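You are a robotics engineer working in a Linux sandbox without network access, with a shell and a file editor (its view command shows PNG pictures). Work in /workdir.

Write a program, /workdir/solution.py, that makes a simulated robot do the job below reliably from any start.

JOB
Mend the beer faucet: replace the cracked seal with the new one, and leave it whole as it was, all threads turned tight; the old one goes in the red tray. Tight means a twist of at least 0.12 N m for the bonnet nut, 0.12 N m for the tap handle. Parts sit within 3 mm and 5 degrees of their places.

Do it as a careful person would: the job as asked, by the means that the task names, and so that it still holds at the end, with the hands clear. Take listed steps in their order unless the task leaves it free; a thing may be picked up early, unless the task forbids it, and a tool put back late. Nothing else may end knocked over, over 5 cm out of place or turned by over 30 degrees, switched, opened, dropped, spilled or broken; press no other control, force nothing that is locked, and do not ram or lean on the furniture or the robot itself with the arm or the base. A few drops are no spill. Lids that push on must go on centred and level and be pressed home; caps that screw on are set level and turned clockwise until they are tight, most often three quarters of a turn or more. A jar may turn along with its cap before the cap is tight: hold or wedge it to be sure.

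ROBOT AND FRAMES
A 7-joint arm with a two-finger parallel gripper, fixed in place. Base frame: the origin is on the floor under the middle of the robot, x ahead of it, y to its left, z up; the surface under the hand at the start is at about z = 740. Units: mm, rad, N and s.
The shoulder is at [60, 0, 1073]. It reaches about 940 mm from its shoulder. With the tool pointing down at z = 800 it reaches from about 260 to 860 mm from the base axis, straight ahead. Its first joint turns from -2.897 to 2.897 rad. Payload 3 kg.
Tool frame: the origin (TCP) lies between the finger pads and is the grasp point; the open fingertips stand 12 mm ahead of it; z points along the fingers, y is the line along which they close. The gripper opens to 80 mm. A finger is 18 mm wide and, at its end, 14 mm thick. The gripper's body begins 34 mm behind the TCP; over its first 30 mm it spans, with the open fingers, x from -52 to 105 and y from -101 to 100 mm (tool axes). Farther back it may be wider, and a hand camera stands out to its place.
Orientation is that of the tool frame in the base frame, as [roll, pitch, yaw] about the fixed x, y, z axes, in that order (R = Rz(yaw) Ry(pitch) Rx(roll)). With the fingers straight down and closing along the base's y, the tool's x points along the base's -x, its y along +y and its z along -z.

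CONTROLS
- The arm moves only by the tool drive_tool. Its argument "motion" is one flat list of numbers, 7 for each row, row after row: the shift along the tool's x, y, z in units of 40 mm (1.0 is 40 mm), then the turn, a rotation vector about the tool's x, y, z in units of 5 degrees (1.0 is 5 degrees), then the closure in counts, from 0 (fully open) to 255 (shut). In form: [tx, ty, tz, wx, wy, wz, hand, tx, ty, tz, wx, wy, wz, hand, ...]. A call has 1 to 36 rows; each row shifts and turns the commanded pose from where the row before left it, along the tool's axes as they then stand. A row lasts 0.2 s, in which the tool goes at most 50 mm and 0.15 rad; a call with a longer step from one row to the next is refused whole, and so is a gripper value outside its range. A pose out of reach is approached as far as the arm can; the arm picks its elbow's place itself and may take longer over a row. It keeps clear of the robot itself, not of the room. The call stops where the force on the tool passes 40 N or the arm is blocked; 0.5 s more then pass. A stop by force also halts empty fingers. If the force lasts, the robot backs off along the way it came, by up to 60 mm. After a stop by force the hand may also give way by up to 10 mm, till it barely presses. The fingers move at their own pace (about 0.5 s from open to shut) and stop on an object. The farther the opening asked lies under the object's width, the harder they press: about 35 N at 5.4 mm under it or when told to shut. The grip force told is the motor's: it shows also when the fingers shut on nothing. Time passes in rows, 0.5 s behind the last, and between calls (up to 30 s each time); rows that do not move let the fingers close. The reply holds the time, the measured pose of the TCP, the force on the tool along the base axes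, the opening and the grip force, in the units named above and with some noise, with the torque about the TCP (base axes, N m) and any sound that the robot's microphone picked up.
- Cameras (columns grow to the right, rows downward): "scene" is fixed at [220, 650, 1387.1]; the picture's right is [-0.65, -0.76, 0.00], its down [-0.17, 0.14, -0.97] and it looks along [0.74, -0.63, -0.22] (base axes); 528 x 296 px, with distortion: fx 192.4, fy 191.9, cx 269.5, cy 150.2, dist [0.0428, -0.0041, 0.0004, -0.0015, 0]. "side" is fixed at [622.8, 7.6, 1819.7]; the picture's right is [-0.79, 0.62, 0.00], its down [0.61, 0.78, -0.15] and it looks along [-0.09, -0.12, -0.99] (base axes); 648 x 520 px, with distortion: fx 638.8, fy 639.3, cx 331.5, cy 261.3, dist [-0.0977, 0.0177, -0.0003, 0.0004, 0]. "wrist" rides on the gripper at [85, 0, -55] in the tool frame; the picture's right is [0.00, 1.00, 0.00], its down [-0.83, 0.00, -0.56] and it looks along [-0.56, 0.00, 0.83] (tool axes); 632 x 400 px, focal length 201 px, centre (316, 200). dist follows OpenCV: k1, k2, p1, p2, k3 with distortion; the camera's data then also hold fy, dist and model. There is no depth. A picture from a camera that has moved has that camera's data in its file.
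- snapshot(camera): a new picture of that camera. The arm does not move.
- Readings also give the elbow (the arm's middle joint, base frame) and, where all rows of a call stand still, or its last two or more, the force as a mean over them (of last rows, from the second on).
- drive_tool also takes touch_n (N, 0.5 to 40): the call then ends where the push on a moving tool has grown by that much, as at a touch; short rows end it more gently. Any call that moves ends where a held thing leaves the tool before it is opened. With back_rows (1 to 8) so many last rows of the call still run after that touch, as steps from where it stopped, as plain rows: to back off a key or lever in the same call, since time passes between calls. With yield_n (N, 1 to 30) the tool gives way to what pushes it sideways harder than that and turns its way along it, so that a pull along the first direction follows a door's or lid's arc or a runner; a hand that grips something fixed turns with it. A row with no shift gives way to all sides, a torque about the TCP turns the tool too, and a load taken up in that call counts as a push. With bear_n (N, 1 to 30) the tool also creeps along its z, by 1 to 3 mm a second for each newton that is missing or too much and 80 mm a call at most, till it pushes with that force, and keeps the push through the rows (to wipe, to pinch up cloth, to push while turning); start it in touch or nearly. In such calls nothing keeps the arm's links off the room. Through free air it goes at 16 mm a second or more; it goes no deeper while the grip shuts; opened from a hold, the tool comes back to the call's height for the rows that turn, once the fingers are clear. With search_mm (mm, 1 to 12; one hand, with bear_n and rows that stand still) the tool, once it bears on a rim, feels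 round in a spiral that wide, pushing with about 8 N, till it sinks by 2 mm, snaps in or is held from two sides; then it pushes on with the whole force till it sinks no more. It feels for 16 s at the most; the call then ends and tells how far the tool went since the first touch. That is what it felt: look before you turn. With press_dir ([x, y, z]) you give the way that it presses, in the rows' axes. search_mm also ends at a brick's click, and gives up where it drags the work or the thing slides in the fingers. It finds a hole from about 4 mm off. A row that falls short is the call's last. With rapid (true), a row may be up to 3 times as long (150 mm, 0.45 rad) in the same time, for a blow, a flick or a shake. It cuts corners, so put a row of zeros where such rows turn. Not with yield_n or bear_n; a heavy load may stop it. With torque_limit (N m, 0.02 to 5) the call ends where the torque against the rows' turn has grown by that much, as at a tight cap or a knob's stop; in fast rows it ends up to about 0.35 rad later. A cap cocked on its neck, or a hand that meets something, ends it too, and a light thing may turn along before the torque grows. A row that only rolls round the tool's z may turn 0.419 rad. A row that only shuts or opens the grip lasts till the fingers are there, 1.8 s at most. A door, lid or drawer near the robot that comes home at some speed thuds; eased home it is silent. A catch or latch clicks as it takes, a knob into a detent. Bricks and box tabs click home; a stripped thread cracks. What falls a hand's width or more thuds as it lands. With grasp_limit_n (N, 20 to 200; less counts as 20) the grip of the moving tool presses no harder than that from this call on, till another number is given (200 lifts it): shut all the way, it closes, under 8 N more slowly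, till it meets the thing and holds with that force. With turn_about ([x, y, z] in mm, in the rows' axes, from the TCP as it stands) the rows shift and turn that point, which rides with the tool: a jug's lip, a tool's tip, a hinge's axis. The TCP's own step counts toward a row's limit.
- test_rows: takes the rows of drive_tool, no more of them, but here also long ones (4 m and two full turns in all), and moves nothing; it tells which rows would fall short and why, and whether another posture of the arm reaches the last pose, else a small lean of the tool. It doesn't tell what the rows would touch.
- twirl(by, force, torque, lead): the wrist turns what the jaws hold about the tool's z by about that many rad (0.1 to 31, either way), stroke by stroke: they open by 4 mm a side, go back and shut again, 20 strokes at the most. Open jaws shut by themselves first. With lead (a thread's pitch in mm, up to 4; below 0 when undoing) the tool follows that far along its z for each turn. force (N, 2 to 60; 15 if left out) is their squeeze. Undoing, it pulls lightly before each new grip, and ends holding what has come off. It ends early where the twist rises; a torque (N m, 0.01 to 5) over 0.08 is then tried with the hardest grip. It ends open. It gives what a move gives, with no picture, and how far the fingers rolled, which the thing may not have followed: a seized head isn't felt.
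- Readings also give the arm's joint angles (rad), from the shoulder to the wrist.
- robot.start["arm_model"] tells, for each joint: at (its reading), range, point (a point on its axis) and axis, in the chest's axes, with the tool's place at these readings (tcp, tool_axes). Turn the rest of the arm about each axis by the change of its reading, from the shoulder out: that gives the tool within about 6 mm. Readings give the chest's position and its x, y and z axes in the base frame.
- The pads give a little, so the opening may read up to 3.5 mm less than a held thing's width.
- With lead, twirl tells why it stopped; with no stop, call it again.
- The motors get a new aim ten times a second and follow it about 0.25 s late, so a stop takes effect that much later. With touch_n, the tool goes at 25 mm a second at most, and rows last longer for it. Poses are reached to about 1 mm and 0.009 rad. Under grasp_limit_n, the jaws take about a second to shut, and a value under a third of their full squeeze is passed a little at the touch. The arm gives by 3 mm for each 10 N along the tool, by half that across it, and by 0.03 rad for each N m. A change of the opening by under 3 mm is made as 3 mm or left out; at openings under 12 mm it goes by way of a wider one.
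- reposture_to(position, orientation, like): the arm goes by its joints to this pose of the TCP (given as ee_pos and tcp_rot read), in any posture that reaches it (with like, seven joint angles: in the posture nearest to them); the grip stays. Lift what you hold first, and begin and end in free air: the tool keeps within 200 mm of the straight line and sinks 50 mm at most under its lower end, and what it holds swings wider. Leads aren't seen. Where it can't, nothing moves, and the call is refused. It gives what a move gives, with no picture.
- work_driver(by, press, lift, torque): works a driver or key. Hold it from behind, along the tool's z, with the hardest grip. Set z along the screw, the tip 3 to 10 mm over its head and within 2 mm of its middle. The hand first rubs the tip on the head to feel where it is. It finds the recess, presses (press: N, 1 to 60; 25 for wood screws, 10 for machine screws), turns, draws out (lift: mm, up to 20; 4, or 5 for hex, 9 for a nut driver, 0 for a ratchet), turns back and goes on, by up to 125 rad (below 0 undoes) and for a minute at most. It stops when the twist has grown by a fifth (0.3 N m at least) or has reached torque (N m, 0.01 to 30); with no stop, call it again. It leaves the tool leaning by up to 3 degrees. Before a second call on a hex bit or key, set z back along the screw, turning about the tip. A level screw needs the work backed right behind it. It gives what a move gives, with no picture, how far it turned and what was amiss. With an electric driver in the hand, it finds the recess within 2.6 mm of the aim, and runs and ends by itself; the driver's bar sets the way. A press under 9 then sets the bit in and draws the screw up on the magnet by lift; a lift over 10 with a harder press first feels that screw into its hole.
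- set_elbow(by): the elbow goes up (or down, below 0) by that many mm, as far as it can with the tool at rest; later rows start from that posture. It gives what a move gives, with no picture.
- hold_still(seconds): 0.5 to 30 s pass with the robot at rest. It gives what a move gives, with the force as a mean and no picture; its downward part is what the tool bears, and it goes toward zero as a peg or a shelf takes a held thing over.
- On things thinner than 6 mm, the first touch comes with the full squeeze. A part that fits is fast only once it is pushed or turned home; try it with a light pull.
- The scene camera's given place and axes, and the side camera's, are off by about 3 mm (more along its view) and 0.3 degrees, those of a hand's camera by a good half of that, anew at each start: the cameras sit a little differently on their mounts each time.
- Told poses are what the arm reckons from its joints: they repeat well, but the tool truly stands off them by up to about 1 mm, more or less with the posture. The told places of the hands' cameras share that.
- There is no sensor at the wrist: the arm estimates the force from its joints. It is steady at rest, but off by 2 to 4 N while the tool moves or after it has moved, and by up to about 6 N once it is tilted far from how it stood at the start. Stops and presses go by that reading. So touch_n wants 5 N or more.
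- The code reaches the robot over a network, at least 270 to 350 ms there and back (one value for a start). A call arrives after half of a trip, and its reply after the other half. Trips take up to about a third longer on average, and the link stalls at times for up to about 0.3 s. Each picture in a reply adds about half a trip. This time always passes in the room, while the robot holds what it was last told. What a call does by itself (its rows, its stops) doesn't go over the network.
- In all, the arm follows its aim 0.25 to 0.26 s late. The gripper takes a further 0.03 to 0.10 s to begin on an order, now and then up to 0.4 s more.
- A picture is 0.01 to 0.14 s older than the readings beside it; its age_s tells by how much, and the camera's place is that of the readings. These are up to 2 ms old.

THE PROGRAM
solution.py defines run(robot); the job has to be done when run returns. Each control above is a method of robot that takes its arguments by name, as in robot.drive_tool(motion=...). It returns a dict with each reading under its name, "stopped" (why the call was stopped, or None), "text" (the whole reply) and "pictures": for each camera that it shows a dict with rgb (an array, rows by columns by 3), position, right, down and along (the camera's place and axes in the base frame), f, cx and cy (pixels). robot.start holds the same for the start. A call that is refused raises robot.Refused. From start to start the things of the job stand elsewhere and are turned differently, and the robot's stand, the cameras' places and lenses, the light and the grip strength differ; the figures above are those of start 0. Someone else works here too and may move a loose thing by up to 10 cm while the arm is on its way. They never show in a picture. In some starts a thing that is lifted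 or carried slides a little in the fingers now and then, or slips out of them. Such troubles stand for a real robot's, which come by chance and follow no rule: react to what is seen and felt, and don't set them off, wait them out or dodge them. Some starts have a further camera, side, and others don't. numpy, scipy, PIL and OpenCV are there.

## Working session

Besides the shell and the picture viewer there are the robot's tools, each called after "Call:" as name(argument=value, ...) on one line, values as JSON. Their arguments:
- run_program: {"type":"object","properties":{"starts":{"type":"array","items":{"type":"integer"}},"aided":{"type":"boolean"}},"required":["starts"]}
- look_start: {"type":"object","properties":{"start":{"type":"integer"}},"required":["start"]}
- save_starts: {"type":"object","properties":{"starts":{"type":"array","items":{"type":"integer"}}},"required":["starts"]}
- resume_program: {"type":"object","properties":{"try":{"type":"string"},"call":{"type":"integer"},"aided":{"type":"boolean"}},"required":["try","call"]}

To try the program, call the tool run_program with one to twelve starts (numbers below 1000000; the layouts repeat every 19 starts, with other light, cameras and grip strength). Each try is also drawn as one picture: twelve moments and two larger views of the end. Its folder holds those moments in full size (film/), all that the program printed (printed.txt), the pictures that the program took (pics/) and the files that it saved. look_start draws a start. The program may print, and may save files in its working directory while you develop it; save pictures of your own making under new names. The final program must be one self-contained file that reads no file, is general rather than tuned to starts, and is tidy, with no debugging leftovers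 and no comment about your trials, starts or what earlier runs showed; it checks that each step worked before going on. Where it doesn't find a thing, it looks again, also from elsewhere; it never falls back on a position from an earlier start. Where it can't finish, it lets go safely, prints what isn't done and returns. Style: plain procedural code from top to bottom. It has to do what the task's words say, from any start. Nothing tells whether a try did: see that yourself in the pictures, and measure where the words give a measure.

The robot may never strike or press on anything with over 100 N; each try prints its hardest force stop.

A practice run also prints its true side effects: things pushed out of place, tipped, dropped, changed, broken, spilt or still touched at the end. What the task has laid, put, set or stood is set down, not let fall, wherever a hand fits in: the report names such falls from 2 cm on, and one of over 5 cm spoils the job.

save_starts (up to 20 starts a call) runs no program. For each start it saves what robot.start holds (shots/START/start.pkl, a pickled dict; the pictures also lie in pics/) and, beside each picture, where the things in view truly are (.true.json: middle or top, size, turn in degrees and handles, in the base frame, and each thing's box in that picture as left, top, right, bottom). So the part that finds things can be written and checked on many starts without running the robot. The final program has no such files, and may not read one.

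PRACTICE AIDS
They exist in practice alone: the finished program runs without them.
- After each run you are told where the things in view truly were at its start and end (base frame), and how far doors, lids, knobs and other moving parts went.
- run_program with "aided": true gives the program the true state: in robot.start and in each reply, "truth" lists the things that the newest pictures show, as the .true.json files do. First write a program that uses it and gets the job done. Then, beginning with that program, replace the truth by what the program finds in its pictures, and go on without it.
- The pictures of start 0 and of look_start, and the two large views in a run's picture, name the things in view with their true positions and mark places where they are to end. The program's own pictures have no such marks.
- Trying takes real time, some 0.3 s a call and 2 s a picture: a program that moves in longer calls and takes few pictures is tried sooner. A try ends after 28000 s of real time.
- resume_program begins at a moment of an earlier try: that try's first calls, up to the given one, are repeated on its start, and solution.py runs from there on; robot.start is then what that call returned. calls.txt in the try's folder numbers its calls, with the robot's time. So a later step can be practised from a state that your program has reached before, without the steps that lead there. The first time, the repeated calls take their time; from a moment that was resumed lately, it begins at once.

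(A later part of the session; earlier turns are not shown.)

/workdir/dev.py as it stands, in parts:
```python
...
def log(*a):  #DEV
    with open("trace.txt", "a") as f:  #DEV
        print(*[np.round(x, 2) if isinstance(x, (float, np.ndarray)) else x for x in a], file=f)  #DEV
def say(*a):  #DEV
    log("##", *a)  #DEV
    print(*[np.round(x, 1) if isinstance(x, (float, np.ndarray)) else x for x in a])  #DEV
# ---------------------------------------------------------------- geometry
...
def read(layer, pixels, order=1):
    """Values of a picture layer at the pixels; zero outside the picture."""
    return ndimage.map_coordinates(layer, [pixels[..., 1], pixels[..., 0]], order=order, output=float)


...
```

Call:
run_program(starts=[211,3], aided=true)

```text
start 211: the program ran to its end; ended at 747 s after 472 calls; force stops 0; side effects: none; picture: runs/024_start211/film.png
truly, at the start (base frame, mm): new seal middle [164.0, 462.0, 744.0], turned -121.0 degrees; bonnet nut middle [244.0, 612.0, 857.0], turned -45.0 degrees; tap handle middle [244.0, 612.0, 923.0], turned -45.0 degrees; faucet scrap top [375.0, 424.0, 744.0], turned -45.0 degrees; beer faucet middle [262.0, 594.0, 819.0], turned -45.0 degrees
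truly, at the end (base frame, mm): new seal middle [243.0, 612.0, 859.0], turned -119.0 degrees; bonnet nut middle [243.0, 612.0, 858.0], turned -148.0 degrees; tap handle middle [243.0, 612.0, 924.0], turned 154.0 degrees; cracked seal middle [377.0, 430.0, 748.0], turned -71.0 degrees; faucet scrap top [375.0, 424.0, 744.0], turned -45.0 degrees; beer faucet middle [260.0, 595.0, 819.0], turned -45.0 degrees; faucet leaflet middle [364.0, 762.0, 873.0], turned -43.0 degrees; bar mat middle [81.0, 732.0, 743.0], turned -45.0 degrees; red tray middle [375.0, 424.0, 752.0], turned -45.0 degrees; table football ball middle [477.0, 373.0, 761.0], turned -142.0 degrees
ring [2.433e+02 6.117e+02 3.000e-01 1.200e+00] 0.4
top tap handle 1.0
top bonnet nut 0.5
top cracked seal 0.4
slide new seal -0.4 True
top new seal 0.2
slide bonnet nut -0.5 True
tight bonnet nut 0.0
top bonnet nut 0.2
slide tap handle 0.5 True
tight tap handle 0.4
top tap handle 0.8
The faucet is mended.

start 3: the program ran to its end; ended at 781 s after 491 calls; force stops 0; side effects: none; picture: runs/024_start3/film.png
truly, at the start (base frame, mm): new seal middle [48.0, 604.0, 744.0], turned -143.0 degrees; bonnet nut middle [173.0, 612.0, 857.0], turned -45.0 degrees; tap handle middle [173.0, 612.0, 923.0], turned -45.0 degrees; faucet scrap top [304.0, 424.0, 744.0], turned -45.0 degrees
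truly, at the end (base frame, mm): new seal middle [174.0, 613.0, 859.0], turned 135.0 degrees; bonnet nut middle [173.0, 613.0, 858.0], turned -132.0 degrees; tap handle middle [173.0, 613.0, 924.0], turned 152.0 degrees; cracked seal middle [307.0, 433.0, 748.0], turned -59.0 degrees; faucet scrap top [304.0, 424.0, 744.0], turned -45.0 degrees; beer faucet middle [191.0, 596.0, 819.0], turned -45.0 degrees; faucet leaflet middle [301.0, 790.0, 873.0], turned -45.0 degrees; bar mat middle [11.0, 732.0, 743.0], turned -45.0 degrees; red tray middle [304.0, 424.0, 752.0], turned -45.0 degrees; table football ball middle [467.0, 447.0, 761.0], turned -133.0 degrees
ring [ 1.735e+02  6.115e+02  5.000e-01 -8.000e-01] 0.3
top tap handle 0.2
top bonnet nut 0.4
top cracked seal 0.4
no match at hover new seal
slide new seal 0.1 True
top new seal 0.5
slide bonnet nut -0.4 True
tight bonnet nut -0.2
top bonnet nut -0.1
slide tap handle 1.0 True
tight tap handle 0.0
top tap handle 1.0
The faucet is mended.
```

View /workdir/runs/024_start3/film.png

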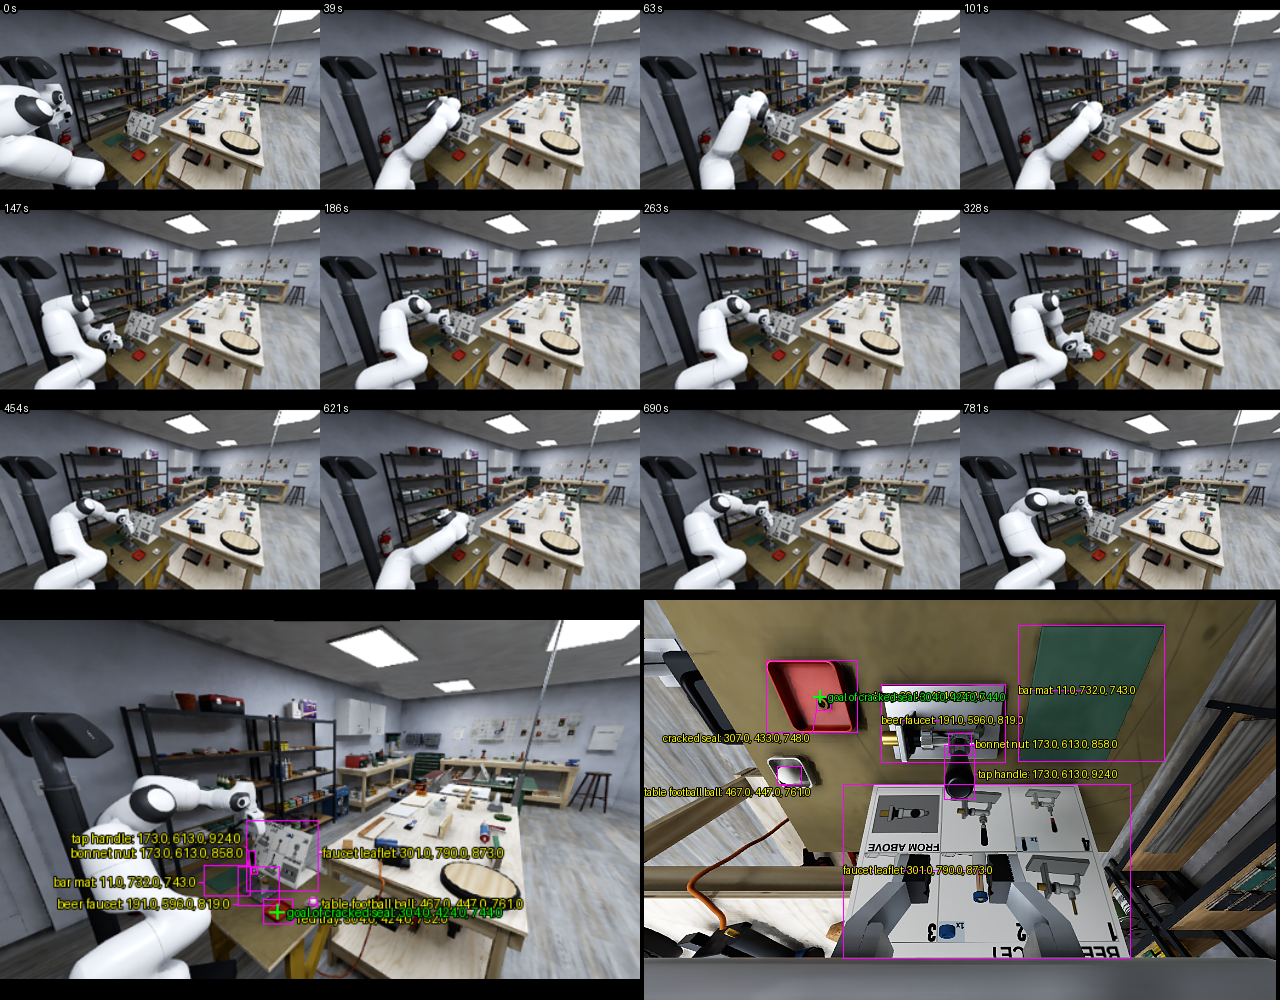

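```bash
cd /workdir; grep -v "^    t" runs/024_start3/trace.txt | grep -v stroke | cut -c1-210; head -12 runs/024_start3/trace.txt
```

```text
route 1
  LOOK 1 first new seal [48.0, 604.0, 744.0] 0; bonnet nut [173.0, 612.0, 857.0] 0; tap handle [173.0, 612.0, 923.0] 0;
  LOOK 2 survey new seal [48.0, 604.0, 744.0] 0; bonnet nut [173.0, 612.0, 857.0] 0; tap handle [173.0, 612.0, 923.0] 0;
  LOOK 3 survey new seal [48.0, 604.0, 744.0] 0; bonnet nut [173.0, 612.0, 857.0] 0; tap handle [173.0, 612.0, 923.0] 0;
  LOOK 4 survey new seal [48.0, 604.0, 744.0] 0; bonnet nut [173.0, 612.0, 857.0] 0; tap handle [173.0, 612.0, 923.0] 0;
  handle score 2.95
  blob new seal [ 49.23 604.59 744.8 ] 253.72 0.98
  blob new seal [ 51.56 604.72 744.8 ] 287.83 1.0
  blob new seal [ 52.55 602.85 744.8 ] 295.27 1.0
  LOOK 5 above new seal [48.0, 604.0, 744.0] 0; bonnet nut [173.0, 612.0, 857.0] 0; tap handle [173.0, 612.0, 923.0] 0;
  fit tap handle [174.46 611.8  882.  ] off [ 2.46 -8.2 ] dz -1.58 match 0.96
  LOOK 6 ring new seal [48.0, 604.0, 744.0] 0; bonnet nut [173.0, 612.0, 857.0] 0; tap handle [173.0, 612.0, 923.0] 0;
  fit tap handle [172.83 612.42 882.  ] off [-1.62  0.61] dz -2.42 match 0.91
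  LOOK 7 ring new seal [48.0, 604.0, 744.0] 0; bonnet nut [173.0, 612.0, 857.0] 0; tap handle [173.0, 612.0, 923.0] 0;
  fit tap handle [174.19 611.73 882.  ] off [-0.26 -0.07] dz -3.64 match 0.97
  LOOK 8 ring new seal [48.0, 604.0, 744.0] 0; bonnet nut [173.0, 612.0, 857.0] 0; tap handle [173.0, 612.0, 923.0] 0;
  fit tap handle [174.25 610.88 882.  ] off [-0.2  -0.92] dz -1.6 match 0.88
## ring [ 1.7350e+02  6.1149e+02  4.6000e-01 -8.1000e-01] 0.31
front -0.6
  LOOK 9 handle new seal [48.0, 604.0, 744.0] 0; bonnet nut [173.0, 612.0, 857.0] 0; tap handle [173.0, 612.0, 923.0] 0;
  fit tap handle [173.44 611.5  882.  ] off [-0.07  0.01] dz -1.63 match 0.92
## top tap handle 0.2
  LOOK 10 spot new seal [48.0, 604.0, 744.0] 0; bonnet nut [173.0, 612.0, 857.0] 0; tap handle [65.0, 459.0, 965.0] 0;
  spot [ 64. 460. 740.] 115.65
  heading [84.6   1.36 26.02  1.  ]
  set tap handle [-0.7 -0.4  0.2] True
  LOOK 11 set new seal [48.0, 604.0, 744.0] 0; bonnet nut [173.0, 612.0, 857.0] 0; tap handle [63.0, 460.0, 781.0] 0;
  LOOK 12 stem new seal [48.0, 604.0, 744.0] 0; bonnet nut [173.0, 612.0, 857.0] 0; tap handle [63.0, 460.0, 781.0] 0;
  fit stem [173.91 611.69 898.  ] off [0.45 0.16] dz -1.24 match 0.72
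## top bonnet nut 0.4
  LOOK 13 spot new seal [48.0, 604.0, 744.0] 0; bonnet nut [156.0, 365.0, 981.0] 0; tap handle [63.0, 460.0, 781.0] 0; cracked seal [174.0, 612.0, 859.0] 0;
  spot [156. 364. 740.] 97.58
  heading [84.8   1.41 28.99  1.  ]
  set bonnet nut [-1.   0.   0.2] True
  LOOK 14 set new seal [48.0, 604.0, 744.0] 0; bonnet nut [155.0, 364.0, 750.0] 0; tap handle [63.0, 460.0, 781.0] 0;
  LOOK 15 stem new seal [48.0, 604.0, 744.0] 0; bonnet nut [155.0, 364.0, 750.0] 0; tap handle [63.0, 460.0, 781.0] 0; cracked seal [174.0, 612.0, 859.0] 0;
  fit stem [174.14 612.19 898.  ] off [0.24 0.5 ] dz -1.44 match 0.66
## top cracked seal 0.4
  LOOK 16 tray new seal [48.0, 604.0, 744.0] 0; bonnet nut [155.0, 364.0, 750.0] 0; tap handle [63.0, 460.0, 781.0] 0; cracked seal [311.0, 427.0, 981.0] 0;
  heading [52.66  0.55 -6.34  1.  ]
  set cracked seal [-0.6  1.   0.1] True
  LOOK 17 set new seal [48.0, 604.0, 744.0] 0; bonnet nut [155.0, 364.0, 750.0] 0; tap handle [63.0, 460.0, 781.0] 0; cracked seal [307.0, 433.0, 748.0] 0;
  LOOK 18 in tray new seal [48.0, 604.0, 744.0] 0; bonnet nut [155.0, 364.0, 750.0] 0; tap handle [63.0, 460.0, 781.0] 0; cracked seal [307.0, 433.0, 748.0] 0;
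  blob cracked seal [310.79 434.77 744.8 ] 280.16 1.0
  blob cracked seal [205.13 656.8  744.8 ] 214.94 0.72
  LOOK 19 stem new seal [48.0, 604.0, 744.0] 0; bonnet nut [155.0, 364.0, 750.0] 0; tap handle [63.0, 460.0, 781.0] 0; cracked seal [307.0, 433.0, 748.0] 0;
  fit stem [174.12 612.03 898.  ] off [-0.03 -0.15] dz -1.84 match 0.69
  LOOK 20 high new seal [48.0, 604.0, 744.0] 0; bonnet nut [155.0, 364.0, 750.0] 0; tap handle [63.0, 460.0, 781.0] 0;
  blob new seal [ 48.06 606.06 744.8 ] 294.07 1.0
  heading [ 21.63   0.89 -21.97   0.75]
  LOOK 21 hover new seal [-18.0, 563.0, 744.0] 2; bonnet nut [155.0, 364.0, 750.0] 0; tap handle [63.0, 460.0, 781.0] 0;
  fit new seal [ 53.24 612.05 740.  ] off [5.19 5.99] dz 0.0 match 0.0
## no match at hover new seal
  LOOK 22 high new seal [-20.0, 562.0, 744.0] 0; bonnet nut [155.0, 364.0, 750.0] 0; tap handle [63.0, 460.0, 781.0] 0;
  blob new seal [-18.62 564.01 744.8 ] 304.13 1.0
  LOOK 23 high new seal [-20.0, 562.0, 744.0] 0; bonnet nut [155.0, 364.0, 750.0] 0; tap handle [63.0, 460.0, 781.0] 0;
  blob new seal [-18.98 563.58 744.8 ] 295.66 1.0
  heading [77.83  2.21 18.83  1.  ]
  LOOK 24 hover new seal [-20.0, 562.0, 744.0] 0; bonnet nut [155.0, 364.0, 750.0] 0; tap handle [63.0, 460.0, 781.0] 0;
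  fit new seal [-19.21 562.   740.  ] off [-0.23 -1.58] dz -2.57 match 1.0
  touch [-0.19 -0.5  -1.1 ]
  LOOK 25 gripped new seal [-19.0, 562.0, 744.0] 0; bonnet nut [155.0, 364.0, 750.0] 0; tap handle [63.0, 460.0, 781.0] 0;
  LOOK 26 over stem new seal [174.0, 613.0, 928.0] 0; bonnet nut [155.0, 364.0, 750.0] 0; tap handle [63.0, 460.0, 781.0] 0; cracked seal [307.0, 433.0, 748.0] 0;
## slide new seal 0.1 True
  LOOK 27 stem new seal [174.0, 612.0, 859.0] 0; bonnet nut [155.0, 364.0, 750.0] 0; tap handle [63.0, 460.0, 781.0] 0; cracked seal [307.0, 433.0, 748.0] 0;
  fit stem [173.79 611.86 898.  ] off [-0.33 -0.18] dz -0.72 match 0.66
## top new seal 0.5
  LOOK 28 stem new seal [174.0, 612.0, 859.0] 0; bonnet nut [155.0, 364.0, 750.0] 0; tap handle [63.0, 460.0, 781.0] 0; cracked seal [307.0, 433.0, 748.0] 0;
  fit stem [174.05 611.85 898.  ] off [ 0.26 -0.  ] dz -1.18 match 0.66
  LOOK 29 high new seal [174.0, 612.0, 859.0] 0; bonnet nut [155.0, 364.0, 750.0] 0; tap handle [63.0, 460.0, 781.0] 0; cracked seal [307.0, 433.0, 748.0] 0;
  blob bonnet nut [155.77 367.49 752.6 ] 595.02 1.0
  heading [84.8   1.42 27.95  1.  ]
  LOOK 30 hover new seal [174.0, 612.0, 859.0] 0; bonnet nut [155.0, 364.0, 750.0] 0; tap handle [63.0, 460.0, 781.0] 0; cracked seal [307.0, 433.0, 748.0] 0;
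  fit bonnet nut [154.88 363.91 740.  ] off [-0.88 -3.58] dz 1.36 match 0.89
  LOOK 31 gripped new seal [174.0, 612.0, 859.0] 0; bonnet nut [155.0, 364.0, 750.0] 0; tap handle [63.0, 460.0, 781.0] 0; cracked seal [307.0, 433.0, 748.0] 0;
  LOOK 32 over stem new seal [174.0, 612.0, 859.0] 0; bonnet nut [175.0, 611.0, 936.0] 0; tap handle [63.0, 460.0, 781.0] 0; cracked seal [307.0, 433.0, 748.0] 0;
## slide bonnet nut -0.41 True
## tight bonnet nut -0.2
  LOOK 33 stem new seal [174.0, 614.0, 859.0] 0; bonnet nut [173.0, 613.0, 858.0] 0; tap handle [63.0, 460.0, 781.0] 0; cracked seal [307.0, 433.0, 748.0] 0;
  fit stem [173.77 613.2  898.  ] off [-0.28  1.35] dz -1.68 match 0.78
## top bonnet nut -0.1
  LOOK 34 handle new seal [174.0, 614.0, 859.0] 0; bonnet nut [173.0, 613.0, 858.0] 0; tap handle [63.0, 460.0, 781.0] 0; cracked seal [307.0, 433.0, 748.0] 0;
  fit tap handle [164.74 619.58 882.  ] off [-9.03  6.38] dz -2.27 match 0.23
  LOOK 35 stem new seal [174.0, 614.0, 859.0] 0; bonnet nut [173.0, 613.0, 858.0] 0; tap handle [63.0, 460.0, 781.0] 0; cracked seal [307.0, 433.0, 748.0] 0;
  fit stem [173.69 612.91 898.  ] off [-0.08 -0.29] dz -1.41 match 0.69
  LOOK 36 high new seal [174.0, 614.0, 859.0] 0; bonnet nut [173.0, 613.0, 858.0] 0; tap handle [63.0, 460.0, 781.0] 0; cracked seal [307.0, 433.0, 748.0] 0;
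  blob tap handle [230.43 448.01 789.2 ] 525.45 0.91
  blob tap handle [ 62.73 465.72 789.2 ] 741.98 1.0
  heading [84.4   1.26 27.05  1.  ]
  LOOK 37 hover new seal [174.0, 614.0, 859.0] 0; bonnet nut [173.0, 613.0, 858.0] 0; tap handle [63.0, 460.0, 781.0] 0; cracked seal [307.0, 433.0, 748.0] 0;
  fit tap handle [ 62.83 459.57 740.  ] off [ 0.1  -6.14] dz -2.4 match 1.0
  LOOK 38 hover new seal [174.0, 614.0, 859.0] 0; bonnet nut [173.0, 613.0, 858.0] 0; tap handle [63.0, 460.0, 781.0] 0; cracked seal [307.0, 433.0, 748.0] 0;
  fit tap handle [ 62.8  459.31 740.  ] off [-0.03 -0.27] dz -2.3 match 0.98
  LOOK 39 gripped new seal [174.0, 614.0, 859.0] 0; bonnet nut [173.0, 613.0, 858.0] 0; tap handle [63.0, 460.0, 781.0] 0; cracked seal [307.0, 433.0, 748.0] 0;
  LOOK 40 over stem new seal [174.0, 614.0, 859.0] 0; bonnet nut [173.0, 613.0, 858.0] 0; tap handle [173.0, 614.0, 965.0] 0; cracked seal [307.0, 433.0, 748.0] 0;
## slide tap handle 0.98 True
## tight tap handle 0.04
  LOOK 41 handle new seal [174.0, 613.0, 859.0] 0; bonnet nut [173.0, 613.0, 858.0] 0; tap handle [173.0, 613.0, 924.0] 0; cracked seal [307.0, 433.0, 748.0] 0;
  fit tap handle [174.02 613.42 882.  ] off [0.33 0.51] dz -1.15 match 0.97
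## top tap handle 1.0
  LOOK 42 done new seal [174.0, 613.0, 859.0] 0; bonnet nut [173.0, 613.0, 858.0] 0; tap handle [173.0, 613.0, 924.0] 0; cracked seal [307.0, 433.0, 748.0] 0;
    t0.0 p[-194.3, 361.4, 1153.8] r[-3.141, 0.0, -3.141] F[0.0, 0.0, 0.0] Tz0.0 w80.1 q7 1.852 
route 1
    t4.2 p[-338.2, 365.4, 1250.8] r[-3.136, 0.0, -1.145] F[0.0, 1.0, -0.3] Tz-0.12 w80.1 q7 0.096 
    t9.1 p[-491.5, 78.5, 1701.5] r[1.169, 1.567, -2.114] F[2.7, -0.9, -0.5] Tz-0.33 w80.1 q7 -0.613 
    t11.5 p[-237.2, 44.2, 1748.7] r[-1.873, 1.569, 1.129] F[0.9, -2.1, 1.4] Tz-0.42 w80.1 q7 -0.635 
    t16.0 p[222.6, 252.2, 1749.5] r[-2.824, 1.567, -1.82] F[-1.6, -3.8, 4.1] Tz-0.03 w80.1 q7 -0.41 
    t20.5 p[241.3, 467.9, 1190.8] r[3.141, -0.194, -1.944] F[1.5, -1.3, 0.8] Tz-0.02 w80.1 q7 -0.051 
    t21.5 p[240.7, 466.1, 1189.9] r[-3.14, -0.204, -1.944] F[-1.0, -0.5, 0.3] Tz-0.04 w80.1 q7 -0.051 
  LOOK 1 first new seal [48.0, 604.0, 744.0] 0; bonnet nut [173.0, 612.0, 857.0] 0; tap handle [173.0, 612.0, 923.0] 0;
    t24.7 p[14.1, 588.7, 1130.2] r[-3.138, -0.295, -1.489] F[1.2, 0.9, -0.2] Tz-0.13 w80.1 q7 0.243 
  LOOK 2 survey new seal [48.0, 604.0, 744.0] 0; bonnet nut [173.0, 612.0, 857.0] 0; tap handle [173.0, 612.0, 923.0] 0;
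    t27.2 p[207.9, 569.3, 1129.7] r[3.134, -0.302, -1.827] F[2.0, 0.7, -1.2] Tz-0.12 w80.1 q7 0.211 
```

```bash
cd /workdir; python3 - <<'E'
s=open('dev.py').read()
s=s.replace('''    print(*[np.round(x, 1) if isinstance(x, (float, np.ndarray)) else x for x in a])  #DEV''','''    if a[0] not in ("ring", "top", "slide", "tight"): print(*[np.round(x, 1) if isinstance(x, (float, np.ndarray)) else x for x in a])  #DEV''')
open('dev.py','w').write(s)
E
cp dev.py solution.py
cat > summ.py <<'E'
import sys, re, glob, json, numpy as np
for d in sorted(sum([glob.glob(a) for a in sys.argv[1:]],[]),key=lambda d:(d.split('_')[0],int(d.split('start')[1]))):
    T=open(d+'/trace.txt').read().split('\n'); o=[]; m={}
    for l in T:
        w=l.split()
        if l.startswith('## top'): o.append('t'+w[-1])
        elif l.startswith('## slide'): o.append(f'S{w[-3][0]}{float(w[-2]):.1f}'+('' if w[-1]=='True' else '!'))
        elif l.startswith('## tight'): o.append(f'T{float(w[-1]):.1f}')
        elif l.startswith('## ring'): o.append('r'+w[-1])
        elif l.startswith('##'): o.append('['+l[3:50]+']')
        elif l.startswith('route') and w[1]!='0': o.append('MAST'+w[1])
        elif l.startswith('  fit'): m.setdefault(w[1],[]).append(float(w[-1]))
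    ev=[]; last={}; hand={}
    for e in map(json.loads,open(d+'/log.jsonl')):
        for t in e['truth'] or []:
            if 'centre' not in t: continue
            c=np.array(t['centre']); n=t['name']
            if e['held']==n:
                h=np.array(e['R']).T@(c-e['p'])
                if n in hand and (np.linalg.norm(h-hand[n][0])>2.3 or abs(t['tilt']-hand[n][1])>3): ev.append(f"SLID {n} {np.round(h-hand[n][0],1)} tilt {t['tilt']}")
                elif n not in hand and (t['tilt']>3 or abs(h[0])>2.5): ev.append(f"ASKEW {n} {np.round(h,1)} tilt {t['tilt']}")
                hand[n]=(h,t['tilt']); last.pop(n,None)
            else:
                hand.pop(n,None)
                if n in last and np.linalg.norm(c-last[n])>8: ev.append(f"MOVED {n} {np.linalg.norm(c-last[n]):.0f} @{e['n']}{e['tag']} tilt {t.get('tilt')}")
                last[n]=c
    print(d.split('start')[1],' '.join(o),'| stem',min(m.get('stem',[9])),*ev)
E
```

```text
(no output)
```

Call:
run_program(starts=[228,229,231,232,233,234,235,236,237,238,239,240], aided=true)

```text
start 228: the program ran to its end; ended at 803 s after 495 calls; force stops 0; side effects: none; picture: runs/025_start228/film.png
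truly, at the start (base frame, mm): new seal middle [702.0, 25.0, 750.0], turned 121.0 degrees; bonnet nut middle [647.0, -138.0, 857.0], turned -135.0 degrees; tap handle middle [647.0, -138.0, 923.0], turned -135.0 degrees; faucet scrap top [460.0, -269.0, 744.0], turned -135.0 degrees
truly, at the end (base frame, mm): new seal middle [647.0, -138.0, 859.0], turned 101.0 degrees; bonnet nut middle [647.0, -137.0, 858.0], turned 66.0 degrees; tap handle middle [647.0, -137.0, 924.0], turned 112.0 degrees; cracked seal middle [463.0, -270.0, 748.0], turned -133.0 degrees; faucet scrap top [460.0, -269.0, 744.0], turned -135.0 degrees; beer faucet middle [630.0, -155.0, 819.0], turned -135.0 degrees; faucet leaflet middle [810.0, -251.0, 873.0], turned -134.0 degrees; red tray middle [460.0, -269.0, 752.0], turned -135.0 degrees; table football ball middle [536.0, -371.0, 761.0], turned 125.0 degrees; bar mat middle [774.0, 69.0, 743.0], turned -140.0 degrees; odds dish middle [536.0, -371.0, 749.0], turned -145.0 degrees
Trying to take off the bonnet nut: the bonnet nut was not felt on the faucet.
The faucet is mended.

start 229: the program ran to its end; ended at 685 s after 448 calls; force stops 1, the hardest at 50 N; side effects: faucet handle is still touched; picture: runs/025_start229/film.png
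truly, at the start (base frame, mm): new seal middle [129.0, 460.0, 744.0], turned 71.0 degrees; bonnet nut middle [209.0, 576.0, 857.0], turned -45.0 degrees; tap handle middle [209.0, 576.0, 923.0], turned -45.0 degrees; faucet scrap top [339.0, 389.0, 744.0], turned -45.0 degrees
truly, at the end (base frame, mm): new seal middle [208.0, 577.0, 859.0], turned 73.0 degrees; bonnet nut middle [207.0, 577.0, 858.0], turned 149.0 degrees; tap handle middle [207.0, 326.0, 942.0], turned -144.0 degrees; cracked seal middle [343.0, 395.0, 748.0], turned -42.0 degrees; faucet scrap top [339.0, 389.0, 744.0], turned -45.0 degrees; red tray middle [339.0, 389.0, 752.0], turned -45.0 degrees; beer faucet middle [225.0, 559.0, 819.0], turned -45.0 degrees; table football ball middle [417.0, 453.0, 761.0], turned -134.0 degrees; odds dish middle [417.0, 453.0, 749.0], turned -44.0 degrees
STOP 651.4 stopped in row 1: the force on the tool passed its limit at 50 N (the readings are from after the stop); the commanded pose is now the measured one
Trying to screw the tap handle tight: the arm was stopped: stopped in row 1: the force on the tool passed its limit at 50 N (the readings are from after the stop); the commanded pose is now the measured one.
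Trying to screw the tap handle tight: there is no room for the tap handle.
Trying to screw the tap handle tight: there is no room for the tap handle.
Trying to screw the tap handle tight: there is no room for the tap handle.
Trying to screw the tap handle tight: there is no room for the tap handle.
Clearing the hand: there is no room for the tap handle.
Not done: screw the tap handle tight

start 231: the program ran to its end; ended at 527 s after 342 calls; force stops 0; side effects: none; picture: runs/025_start231/film.png
truly, at the start (base frame, mm): new seal middle [47.0, 604.0, 744.0], turned -143.0 degrees; bonnet nut middle [173.0, 612.0, 857.0], turned -45.0 degrees; tap handle middle [173.0, 612.0, 923.0], turned -45.0 degrees; faucet scrap top [304.0, 424.0, 744.0], turned -45.0 degrees
truly, at the end (base frame, mm): new seal middle [47.0, 604.0, 744.0], turned -143.0 degrees; bonnet nut middle [155.0, 356.0, 750.0], turned 154.0 degrees; tap handle middle [68.0, 456.0, 781.0], turned -159.0 degrees; cracked seal middle [306.0, 430.0, 748.0], turned -65.0 degrees; faucet scrap top [304.0, 424.0, 744.0], turned -45.0 degrees; beer faucet middle [191.0, 594.0, 819.0], turned -45.0 degrees; bar mat middle [10.0, 732.0, 743.0], turned -45.0 degrees; faucet leaflet middle [301.0, 790.0, 873.0], turned -45.0 degrees; red tray middle [304.0, 424.0, 752.0], turned -45.0 degrees
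Trying to fit the new seal: the fingers met something at the new seal.
Trying to fit the new seal: the fingers met something at the new seal.
Trying to fit the new seal: the fingers met something at the new seal.
Trying to fit the new seal: the fingers met something at the new seal.
Trying to fit the new seal: the fingers met something at the new seal.
Not done: fit the new seal; screw the bonnet nut tight; screw the tap handle tight

start 232: the program ran to its end; ended at 750 s after 477 calls; force stops 0; side effects: none; picture: runs/025_start232/film.png
truly, at the start (base frame, mm): new seal middle [163.0, 579.0, 744.0], turned 172.0 degrees; bonnet nut middle [279.0, 647.0, 857.0], turned -45.0 degrees; tap handle middle [279.0, 647.0, 923.0], turned -45.0 degrees; faucet scrap top [410.0, 460.0, 744.0], turned -45.0 degrees
truly, at the end (base frame, mm): new seal middle [279.0, 648.0, 859.0], turned 162.0 degrees; bonnet nut middle [279.0, 648.0, 858.0], turned -177.0 degrees; tap handle middle [279.0, 648.0, 924.0], turned -173.0 degrees; cracked seal middle [415.0, 466.0, 748.0], turned -63.0 degrees; faucet scrap top [410.0, 460.0, 744.0], turned -45.0 degrees; beer faucet middle [296.0, 630.0, 819.0], turned -45.0 degrees; faucet leaflet middle [419.0, 785.0, 873.0], turned -42.0 degrees; bar mat middle [117.0, 767.0, 743.0], turned -45.0 degrees; red tray middle [410.0, 460.0, 752.0], turned -45.0 degrees; table football ball middle [546.0, 440.0, 761.0], turned -116.0 degrees
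The faucet is mended.

start 233: the program ran to its end; ended at 752 s after 472 calls; force stops 0; side effects: none; picture: runs/025_start233/film.png
truly, at the start (base frame, mm): new seal middle [437.0, 537.0, 750.0], turned 169.0 degrees; bonnet nut middle [555.0, 310.0, 857.0], turned -90.0 degrees; tap handle middle [555.0, 310.0, 923.0], turned -90.0 degrees; faucet scrap top [515.0, 85.0, 744.0], turned -90.0 degrees
truly, at the end (base frame, mm): new seal middle [555.0, 312.0, 859.0], turned 116.0 degrees; bonnet nut middle [555.0, 311.0, 858.0], turned 134.0 degrees; tap handle middle [555.0, 311.0, 924.0], turned 159.0 degrees; cracked seal middle [522.0, 91.0, 748.0], turned -32.0 degrees; faucet scrap top [515.0, 85.0, 744.0], turned -90.0 degrees; beer faucet middle [555.0, 286.0, 819.0], turned -90.0 degrees; faucet leaflet middle [762.0, 370.0, 873.0], turned -91.0 degrees; red tray middle [515.0, 85.0, 752.0], turned -90.0 degrees; bar mat middle [458.0, 517.0, 743.0], turned -79.0 degrees; table football ball middle [714.0, 75.0, 761.0], turned -154.0 degrees; odds dish middle [714.0, 75.0, 749.0], turned -64.0 degrees
STOP 412.3 stopped in row 10: it sank and bears again, or is held from two sides; the commanded pose is now the measured one
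The faucet is mended.

start 234: the program ran to its end; ended at 850 s after 534 calls; force stops 0; side effects: none; picture: runs/025_start234/film.png
truly, at the start (base frame, mm): new seal middle [114.0, 636.0, 744.0], turned -68.0 degrees; bonnet nut middle [315.0, 682.0, 857.0], turned -45.0 degrees; tap handle middle [315.0, 682.0, 923.0], turned -45.0 degrees; faucet scrap top [445.0, 495.0, 744.0], turned -45.0 degrees
truly, at the end (base frame, mm): new seal middle [316.0, 685.0, 859.0], turned -90.0 degrees; bonnet nut middle [315.0, 685.0, 858.0], turned -119.0 degrees; tap handle middle [315.0, 685.0, 924.0], turned -161.0 degrees; cracked seal middle [450.0, 502.0, 748.0], turned -51.0 degrees; faucet scrap top [445.0, 495.0, 744.0], turned -45.0 degrees; beer faucet middle [333.0, 667.0, 819.0], turned -46.0 degrees; faucet leaflet middle [464.0, 835.0, 873.0], turned -45.0 degrees; bar mat middle [152.0, 803.0, 743.0], turned -45.0 degrees; red tray middle [445.0, 495.0, 752.0], turned -45.0 degrees; table football ball middle [586.0, 508.0, 761.0], turned -109.0 degrees; odds dish middle [586.0, 508.0, 749.0], turned -19.0 degrees
Trying to take off the tap handle: the tap handle was not felt on the faucet.
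Trying to take off the tap handle: the tap handle was not felt on the faucet.
Trying to take off the tap handle: the tap handle was not felt on the faucet.
Trying to take off the tap handle: the tap handle was not felt on the faucet.
Trying to lay the cracked seal in the red tray: the cracked seal was not found.
The faucet is mended.

start 235: the program ran to its end; ended at 768 s after 473 calls; force stops 0; side effects: none; picture: runs/025_start235/film.png
truly, at the start (base frame, mm): new seal middle [132.0, 800.0, 750.0], turned -111.0 degrees; bonnet nut middle [244.0, 682.0, 857.0], turned -45.0 degrees; tap handle middle [244.0, 682.0, 923.0], turned -45.0 degrees; faucet scrap top [375.0, 495.0, 744.0], turned -45.0 degrees
truly, at the end (base frame, mm): new seal middle [244.0, 683.0, 859.0], turned -122.0 degrees; bonnet nut middle [244.0, 683.0, 858.0], turned -170.0 degrees; tap handle middle [244.0, 683.0, 924.0], turned 176.0 degrees; cracked seal middle [376.0, 501.0, 748.0], turned 13.0 degrees; faucet scrap top [375.0, 495.0, 744.0], turned -45.0 degrees; beer faucet middle [262.0, 665.0, 819.0], turned -45.0 degrees; faucet leaflet middle [372.0, 838.0, 873.0], turned -42.0 degrees; bar mat middle [50.0, 788.0, 743.0], turned -31.0 degrees; red tray middle [375.0, 495.0, 752.0], turned -45.0 degrees; table football ball middle [541.0, 613.0, 761.0], turned -143.0 degrees; odds dish middle [541.0, 613.0, 749.0], turned -53.0 degrees
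The faucet is mended.

start 236: the program ran to its end; ended at 823 s after 499 calls; force stops 0; side effects: none; picture: runs/025_start236/film.png
truly, at the start (base frame, mm): new seal middle [390.0, 279.0, 744.0], turned 152.0 degrees; bonnet nut middle [505.0, 260.0, 857.0], turned -90.0 degrees; tap handle middle [505.0, 260.0, 923.0], turned -90.0 degrees; faucet scrap top [465.0, 35.0, 744.0], turned -90.0 degrees
truly, at the end (base frame, mm): new seal middle [506.0, 261.0, 859.0], turned 148.0 degrees; bonnet nut middle [506.0, 261.0, 858.0], turned -138.0 degrees; tap handle middle [506.0, 261.0, 924.0], turned -163.0 degrees; cracked seal middle [473.0, 37.0, 748.0], turned -109.0 degrees; faucet scrap top [465.0, 35.0, 744.0], turned -90.0 degrees; beer faucet middle [506.0, 236.0, 819.0], turned -90.0 degrees; faucet leaflet middle [700.0, 326.0, 873.0], turned -90.0 degrees; bar mat middle [475.0, 460.0, 743.0], turned -90.0 degrees; red tray middle [465.0, 35.0, 752.0], turned -90.0 degrees; table football ball middle [580.0, -35.0, 761.0], turned 168.0 degrees; odds dish middle [580.0, -35.0, 749.0], turned -102.0 degrees
no match at hover new seal
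Trying to fit the new seal: the fingers met something at the new seal.
Trying to fit the new seal: the fingers met something at the new seal.
The faucet is mended.

start 237: the program ran to its end; ended at 568 s after 360 calls; force stops 0; side effects: none; picture: runs/025_start237/film.png
truly, at the start (base frame, mm): new seal middle [187.0, 685.0, 750.0], turned -144.0 degrees; bonnet nut middle [350.0, 647.0, 857.0], turned -45.0 degrees; tap handle middle [350.0, 647.0, 923.0], turned -45.0 degrees; faucet scrap top [481.0, 460.0, 744.0], turned -45.0 degrees
truly, at the end (base frame, mm): new seal middle [187.0, 685.0, 750.0], turned -144.0 degrees; bonnet nut middle [305.0, 439.0, 750.0], turned -158.0 degrees; tap handle middle [209.0, 528.0, 781.0], turned -154.0 degrees; cracked seal middle [484.0, 467.0, 748.0], turned 11.0 degrees; faucet scrap top [481.0, 460.0, 744.0], turned -45.0 degrees; red tray middle [481.0, 460.0, 752.0], turned -45.0 degrees; table football ball middle [637.0, 461.0, 761.0], turned -140.0 degrees; odds dish middle [637.0, 461.0, 749.0], turned -50.0 degrees; beer faucet middle [368.0, 629.0, 819.0], turned -45.0 degrees
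Trying to lay the cracked seal in the red tray: the cracked seal was not seen in the tray.
no match at hover cracked seal
Trying to lay the cracked seal in the red tray: the cracked seal was not found.
no match at hover cracked seal
Trying to lay the cracked seal in the red tray: the cracked seal was not found.
no match at hover cracked seal
Trying to lay the cracked seal in the red tray: the cracked seal was not found.
no match at hover cracked seal
Trying to lay the cracked seal in the red tray: the cracked seal was not found.
Not done: lay the cracked seal in the red tray; fit the new seal; screw the bonnet nut tight; screw the tap handle tight

start 238: the program ran to its end; ended at 928 s after 597 calls; force stops 0; side effects: none; picture: runs/025_start238/film.png
truly, at the start (base frame, mm): new seal middle [-9.0, 809.0, 750.0], turned -24.0 degrees; bonnet nut middle [173.0, 682.0, 857.0], turned -45.0 degrees; tap handle middle [173.0, 682.0, 923.0], turned -45.0 degrees; faucet scrap top [304.0, 495.0, 744.0], turned -45.0 degrees
truly, at the end (base frame, mm): new seal middle [174.0, 684.0, 859.0], turned -76.0 degrees; bonnet nut middle [174.0, 684.0, 858.0], turned 120.0 degrees; tap handle middle [124.0, 493.0, 752.0], turned -61.0 degrees; cracked seal middle [305.0, 501.0, 748.0], turned 48.0 degrees; faucet scrap top [304.0, 495.0, 744.0], turned -45.0 degrees; beer faucet middle [191.0, 666.0, 819.0], turned -45.0 degrees; red tray middle [304.0, 495.0, 752.0], turned -45.0 degrees; table football ball middle [459.0, 560.0, 761.0], turned -119.0 degrees; odds dish middle [459.0, 560.0, 749.0], turned -29.0 degrees; faucet leaflet middle [281.0, 839.0, 873.0], turned -44.0 degrees
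STOP 125.2 stopped in row 20: the held thing left the tool; the commanded pose is now the measured one
Trying to take off the tap handle: the tap handle slipped out of the fingers.
no match at hover new seal
Trying to fit the new seal: the new seal is not on the faucet.
no match at hover tap handle
Trying to screw the tap handle tight: the tap handle was not found.
no match at hover tap handle
Trying to screw the tap handle tight: the tap handle was not found.
no match at hover tap handle
Trying to screw the tap handle tight: the tap handle was not found.
no match at hover tap handle
Trying to screw the tap handle tight: the tap handle was not found.
no match at hover tap handle
Trying to screw the tap handle tight: the tap handle was not found.
Not done: screw the tap handle tight

start 239: the program ran to its end; ended at 780 s after 490 calls; force stops 0; side effects: none; picture: runs/025_start239/film.png
truly, at the start (base frame, mm): new seal middle [409.0, 296.0, 744.0], turned -54.0 degrees; bonnet nut middle [505.0, 310.0, 857.0], turned -90.0 degrees; tap handle middle [505.0, 310.0, 923.0], turned -90.0 degrees; faucet scrap top [465.0, 85.0, 744.0], turned -90.0 degrees
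truly, at the end (base frame, mm): new seal middle [506.0, 312.0, 859.0], turned -55.0 degrees; bonnet nut middle [506.0, 312.0, 857.0], turned 119.0 degrees; tap handle middle [506.0, 312.0, 924.0], turned 138.0 degrees; cracked seal middle [470.0, 83.0, 748.0], turned -95.0 degrees; faucet scrap top [465.0, 85.0, 744.0], turned -90.0 degrees; beer faucet middle [506.0, 287.0, 819.0], turned -90.0 degrees; faucet leaflet middle [702.0, 329.0, 873.0], turned -90.0 degrees; bar mat middle [475.0, 510.0, 743.0], turned -90.0 degrees; red tray middle [465.0, 85.0, 752.0], turned -90.0 degrees; table football ball middle [544.0, -24.0, 761.0], turned 175.0 degrees
The faucet is mended.

start 240: the program ran to its end; ended at 787 s after 495 calls; force stops 0; side effects: none; picture: runs/025_start240/film.png
truly, at the start (base frame, mm): new seal middle [375.0, 218.0, 744.0], turned -152.0 degrees; bonnet nut middle [505.0, 310.0, 857.0], turned -90.0 degrees; tap handle middle [505.0, 310.0, 923.0], turned -90.0 degrees; faucet scrap top [465.0, 85.0, 744.0], turned -90.0 degrees; red tray middle [465.0, 85.0, 752.0], turned -90.0 degrees; table football ball middle [587.0, -18.0, 761.0], turned 178.0 degrees
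truly, at the end (base frame, mm): new seal middle [506.0, 313.0, 859.0], turned -147.0 degrees; bonnet nut middle [505.0, 313.0, 857.0], turned 153.0 degrees; tap handle middle [505.0, 313.0, 924.0], turned -176.0 degrees; cracked seal middle [470.0, 88.0, 748.0], turned -38.0 degrees; faucet scrap top [465.0, 85.0, 744.0], turned -90.0 degrees; beer faucet middle [506.0, 288.0, 819.0], turned -89.0 degrees; faucet leaflet middle [719.0, 311.0, 873.0], turned -89.0 degrees; bar mat middle [475.0, 510.0, 743.0], turned -90.0 degrees; red tray middle [465.0, 85.0, 752.0], turned -90.0 degrees; table football ball middle [587.0, -18.0, 761.0], turned 178.0 degrees
STOP 500.2 stopped in row 10: it sank and bears again, or is held from two sides; the commanded pose is now the measured one
STOP 690.8 stopped in row 10: it sank and bears again, or is held from two sides; the commanded pose is now the measured one
The faucet is mended.
```

```bash
cd /workdir; python3 summ.py 'runs/025_*' | cut -c1-700; for s in 228 234; do echo == $s; grep -n -m1 -B9 "TROUBLE" runs/025_start$s/trace.txt | cut -c1-230; done; echo == 229;  grep -m1 -B9 -A3 "TROUBLE" runs/025_start229/trace.txt | cut -c1-260
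```

```text
228 r0.08 t1.3 [TROUBLE the bonnet nut was not felt on the fauc] t0.7 t0.3 Ss-1.2 t0.3 Sn0.3 T-0.2 t0.4 Sh0.1 T0.6 t0.9 | stem 0.75
229 r0.09 t1.3 t0.7 t1.1 Ss-0.0 t1.1 Sn3.5 T0.1 t1.2 [STOP 651.4 stopped in row 1: the force on the t] [TROUBLE the arm was stopped: stopped in row 1: ] [TROUBLE there is no room for the tap handle] [TROUBLE there is no room for the tap handle] [TROUBLE there is no room for the tap handle] [TROUBLE there is no room for the tap handle] | stem 0.59 SLID bonnet nut [ 0.1 -0.4  4.4] tilt 0 SLID tap handle [ 0.5  3.2 18.7] tilt 4 SLID tap handle [ 0.  -2.4  1.3] tilt 3 SLID tap handle [0.9 0.3 2.3] tilt 3
231 r0.15 t1.1 t0.4 t0.0 [TROUBLE the fingers met something at the new se] [TROUBLE the fingers met something at the new se] [TROUBLE the fingers met something at the new se] [TROUBLE the fingers met something at the new se] [TROUBLE the fingers met something at the new se] | stem 0.56
232 r0.1 t0.9 t0.3 t0.3 Ss-0.0 t0.3 Sn1.1 T0.1 t0.3 Sh0.7 T0.2 t1.0 | stem 0.97
233 r0.33 t0.7 t0.0 t0.1 Ss40.6 [STOP 412.3 stopped in row 10: it sank and bears] Ss-0.6 t0.2 Sn-0.6 T0.2 t0.0 Sh0.2 T0.5 t0.8 | stem 0.66
234 r0.23 [TROUBLE the tap handle was not felt on the fauc] [TROUBLE the tap handle was not felt on the fauc] [TROUBLE the tap handle was not felt on the fauc] [TROUBLE the tap handle was not felt on the fauc] t-0.5 t-0.7 [TROUBLE the cracked seal was not found] t-0.8 Ss-0.2 t-0.7 Sn1.2 T0.2 t-0.9 Sh-0.0 T0.1 t-0.1 | stem 0.66
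235 r0.17 t1.3 t0.8 t0.7 Ss0.1 t0.5 Sn-0.3 T0.1 t0.8 Sh0.1 T0.2 t1.2 | stem 0.84
236 r0.06 t0.5 t0.1 t-0.1 [no match at hover new seal] [TROUBLE the fingers met something at the new se] [TROUBLE the fingers met something at the new se] Ss0.0 t0.0 Sn-0.8 T0.6 t0.2 Sh0.2 T0.4 t0.4 | stem 1.0 MOVED new seal 61 @21hover tilt 0
237 r0.24 t0.8 t0.6 t0.4 [TROUBLE the cracked seal was not seen in the tr] [no match at hover cracked seal] [TROUBLE the cracked seal was not found] [no match at hover cracked seal] [TROUBLE the cracked seal was not found] [no match at hover cracked seal] [TROUBLE the cracked seal was not found] [no match at hover cracked seal] [TROUBLE the cracked seal was not found] | stem 0.5
238 r0.29 t1.2 [STOP 125.2 stopped in row 20: the held thing le] [TROUBLE the tap handle slipped out of the finge] t0.6 t0.3 [no match at hover new seal] Ss-1.5 [TROUBLE the new seal is not on the faucet] t0.6 t0.5 Sn3.4 T0.1 t0.4 [no match at hover tap handle] [TROUBLE the tap handle was not found] [no match at hover tap handle] [TROUBLE the tap handle was not found] [no match at hover tap handle] [TROUBLE the tap handle was not found] [no match at hover tap handle] [TROUBLE the tap handle was not found] [no match at hover tap handle] [TROUBLE the tap handle was not found] | stem 0.72 MOVED tap handle 260 @10handle tilt 87 MOVED new seal 78 @22hover tilt 0 SLID bonnet nut [0.6 0.  3. ] tilt
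239 r0.22 t0.0 t-0.6 t-0.3 Ss-1.4 t-0.4 Sn1.4 T-0.2 t-0.5 Sh-0.1 T0.8 t0.3 | stem 0.91 SLID bonnet nut [-0.2 -0.9  2.4] tilt 0
240 r0.27 t1.0 t0.3 t0.4 Ss0.1 t0.4 Sn23.8 [STOP 500.2 stopped in row 10: it sank and bears] Sn-0.5 T0.0 t0.6 Sh8.9 [STOP 690.8 stopped in row 10: it sank and bears] Sh0.1 T0.8 t0.9 | stem 0.59
== 228
111-    t140.9 p[516.1, -4.2, 853.9] r[-3.138, 0.002, 2.927] F[0.1, -0.6, -0.3] Tz-0.05 w46.2 q7 0.291 
112-  LOOK 11 set new seal [702.0, 25.0, 750.0] 0; bonnet nut [647.0, -138.0, 857.0] 0; tap handle [517.0, -4.0, 781.0] 0;
113-    t143.3 p[516.2, -3.8, 930.5] r[-3.138, 0.003, 2.927] F[0.5, -0.3, -1.0] Tz0.22 w79.9 q7 0.195 
114-    t145.4 p[648.2, -137.7, 929.0] r[-3.14, -0.003, 2.313] F[-0.8, -0.1, 1.0] Tz0.25 w79.9 q7 0.644 
115-  LOOK 12 stem new seal [702.0, 25.0, 750.0] 0; bonnet nut [647.0, -138.0, 857.0] 0; tap handle [517.0, -4.0, 781.0] 0;
116-  fit stem [ 647.05 -137.76  898.  ] off [-0.44  0.13] dz -0.62 match 0.75
117-    t147.2 p[646.8, -138.0, 914.4] r[3.135, 0.004, 2.316] F[-0.3, 0.1, 0.6] Tz0.23 w13.3 q7 0.642 
118-    t150.4 p[647.0, -138.3, 882.5] r[3.136, 0.003, 2.316] F[0.5, -1.2, 3.7] Tz0.09 w13.3 q7 0.649 
119-    t152.9 p[647.0, -138.0, 880.8] r[3.136, 0.003, 2.316] F[-3.0, 0.6, 6.8] Tz0.09 w13.3 q7 0.665 
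120:## TROUBLE the bonnet nut was not felt on the faucet
== 234
27-  fit tap handle [313.81 682.21 882.  ] off [-0.27 -0.03] dz -1.93 match 0.95
28-## ring [3.1459e+02 6.8280e+02 1.0700e+00 3.8000e-01] 0.23
29-front -0.4
30-    t29.4 p[314.4, 683.0, 996.6] r[3.138, 0.0, -2.323] F[0.4, 0.4, 0.6] Tz0.07 w79.9 q7 0.447 
31-  LOOK 9 handle new seal [114.0, 636.0, 744.0] 0; bonnet nut [315.0, 682.0, 857.0] 0; tap handle [315.0, 682.0, 923.0] 0;
32-  fit tap handle [314.57 682.51 882.  ] off [-0.03 -0.29] dz -1.83 match 0.96
33-    t31.5 p[314.9, 682.9, 994.6] r[-3.137, 0.002, -2.321] F[0.6, 0.9, 1.8] Tz0.02 w13.0 q7 0.449 
34-    t33.3 p[314.7, 682.9, 980.1] r[-3.137, 0.002, -2.321] F[-0.1, -0.3, 1.4] Tz0.14 w13.0 q7 0.45 
35-    t36.1 p[315.3, 682.9, 975.7] r[-3.138, 0.003, -2.321] F[-1.4, -0.3, 5.7] Tz0.15 w13.0 q7 0.449 
36:## TROUBLE the tap handle was not felt on the faucet
== 229
  LOOK 36 gripped new seal [208.0, 577.0, 859.0] 0; bonnet nut [207.0, 577.0, 858.0] 0; tap handle [205.0, 330.0, 781.0] 0; cracked seal [343.0, 395.0, 748.0] 0;
    t642.5 p[205.4, 330.4, 831.2] r[-3.14, 0.004, -1.986] F[-1.6, -0.8, 0.6] Tz0.03 w23.9 q7 -0.241 
    t645.1 p[206.0, 330.8, 990.4] r[-3.142, 0.0, -1.988] F[0.3, -1.1, 0.7] Tz0.02 w23.9 q7 0.452 
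    t647.5 p[206.9, 578.3, 990.1] r[-3.136, -0.002, -2.318] F[-0.9, -1.0, 0.6] Tz0.02 w23.9 q7 0.227 
  LOOK 37 over stem new seal [208.0, 577.0, 859.0] 0; bonnet nut [207.0, 577.0, 858.0] 0; tap handle [204.0, 579.0, 946.0] 4; cracked seal [343.0, 395.0, 748.0] 0;
    t649.3 p[207.7, 579.0, 983.5] r[3.135, 0.009, -2.325] F[-1.4, -1.1, 22.2] Tz0.24 w23.7 q7 0.218 
    t650.3 p[208.9, 579.4, 983.4] r[3.126, 0.016, -2.325] F[-2.4, 0.3, 36.5] Tz0.23 w23.7 q7 0.209 
    t651.4 p[208.1, 581.4, 983.4] r[3.128, 0.02, -2.323] F[-0.8, 0.2, 2.1] Tz0.29 w23.9 q7 0.208 stopped in row 1: the force on the tool passed its limit at 50 N (the readings are from after the stop); the commanded pose is now the measured one
## STOP 651.4 stopped in row 1: the force on the tool passed its limit at 50 N (the readings are from after the stop); the commanded pose is now the measured one
## TROUBLE the arm was stopped: stopped in row 1: the force on the tool passed its limit at 50 N (the readings are from after the stop); the commanded pose is now the measured one
    t652.5 p[208.1, 581.1, 987.0] r[3.124, 0.019, -2.323] F[-0.3, -1.1, -0.1] Tz0.12 w23.9 q7 0.211 
    t654.5 p[72.6, 459.3, 990.4] r[3.14, 0.002, -1.593] F[0.0, -1.0, 0.9] Tz0.16 w23.3 q7 0.22 
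  LOOK 38 spot new seal [208.0, 577.0, 859.0] 0; bonnet nut [207.0, 577.0, 858.0] 0; tap handle [72.0, 458.0, 945.0] 3; cracked seal [343.0, 395.0, 748.0] 0;
```

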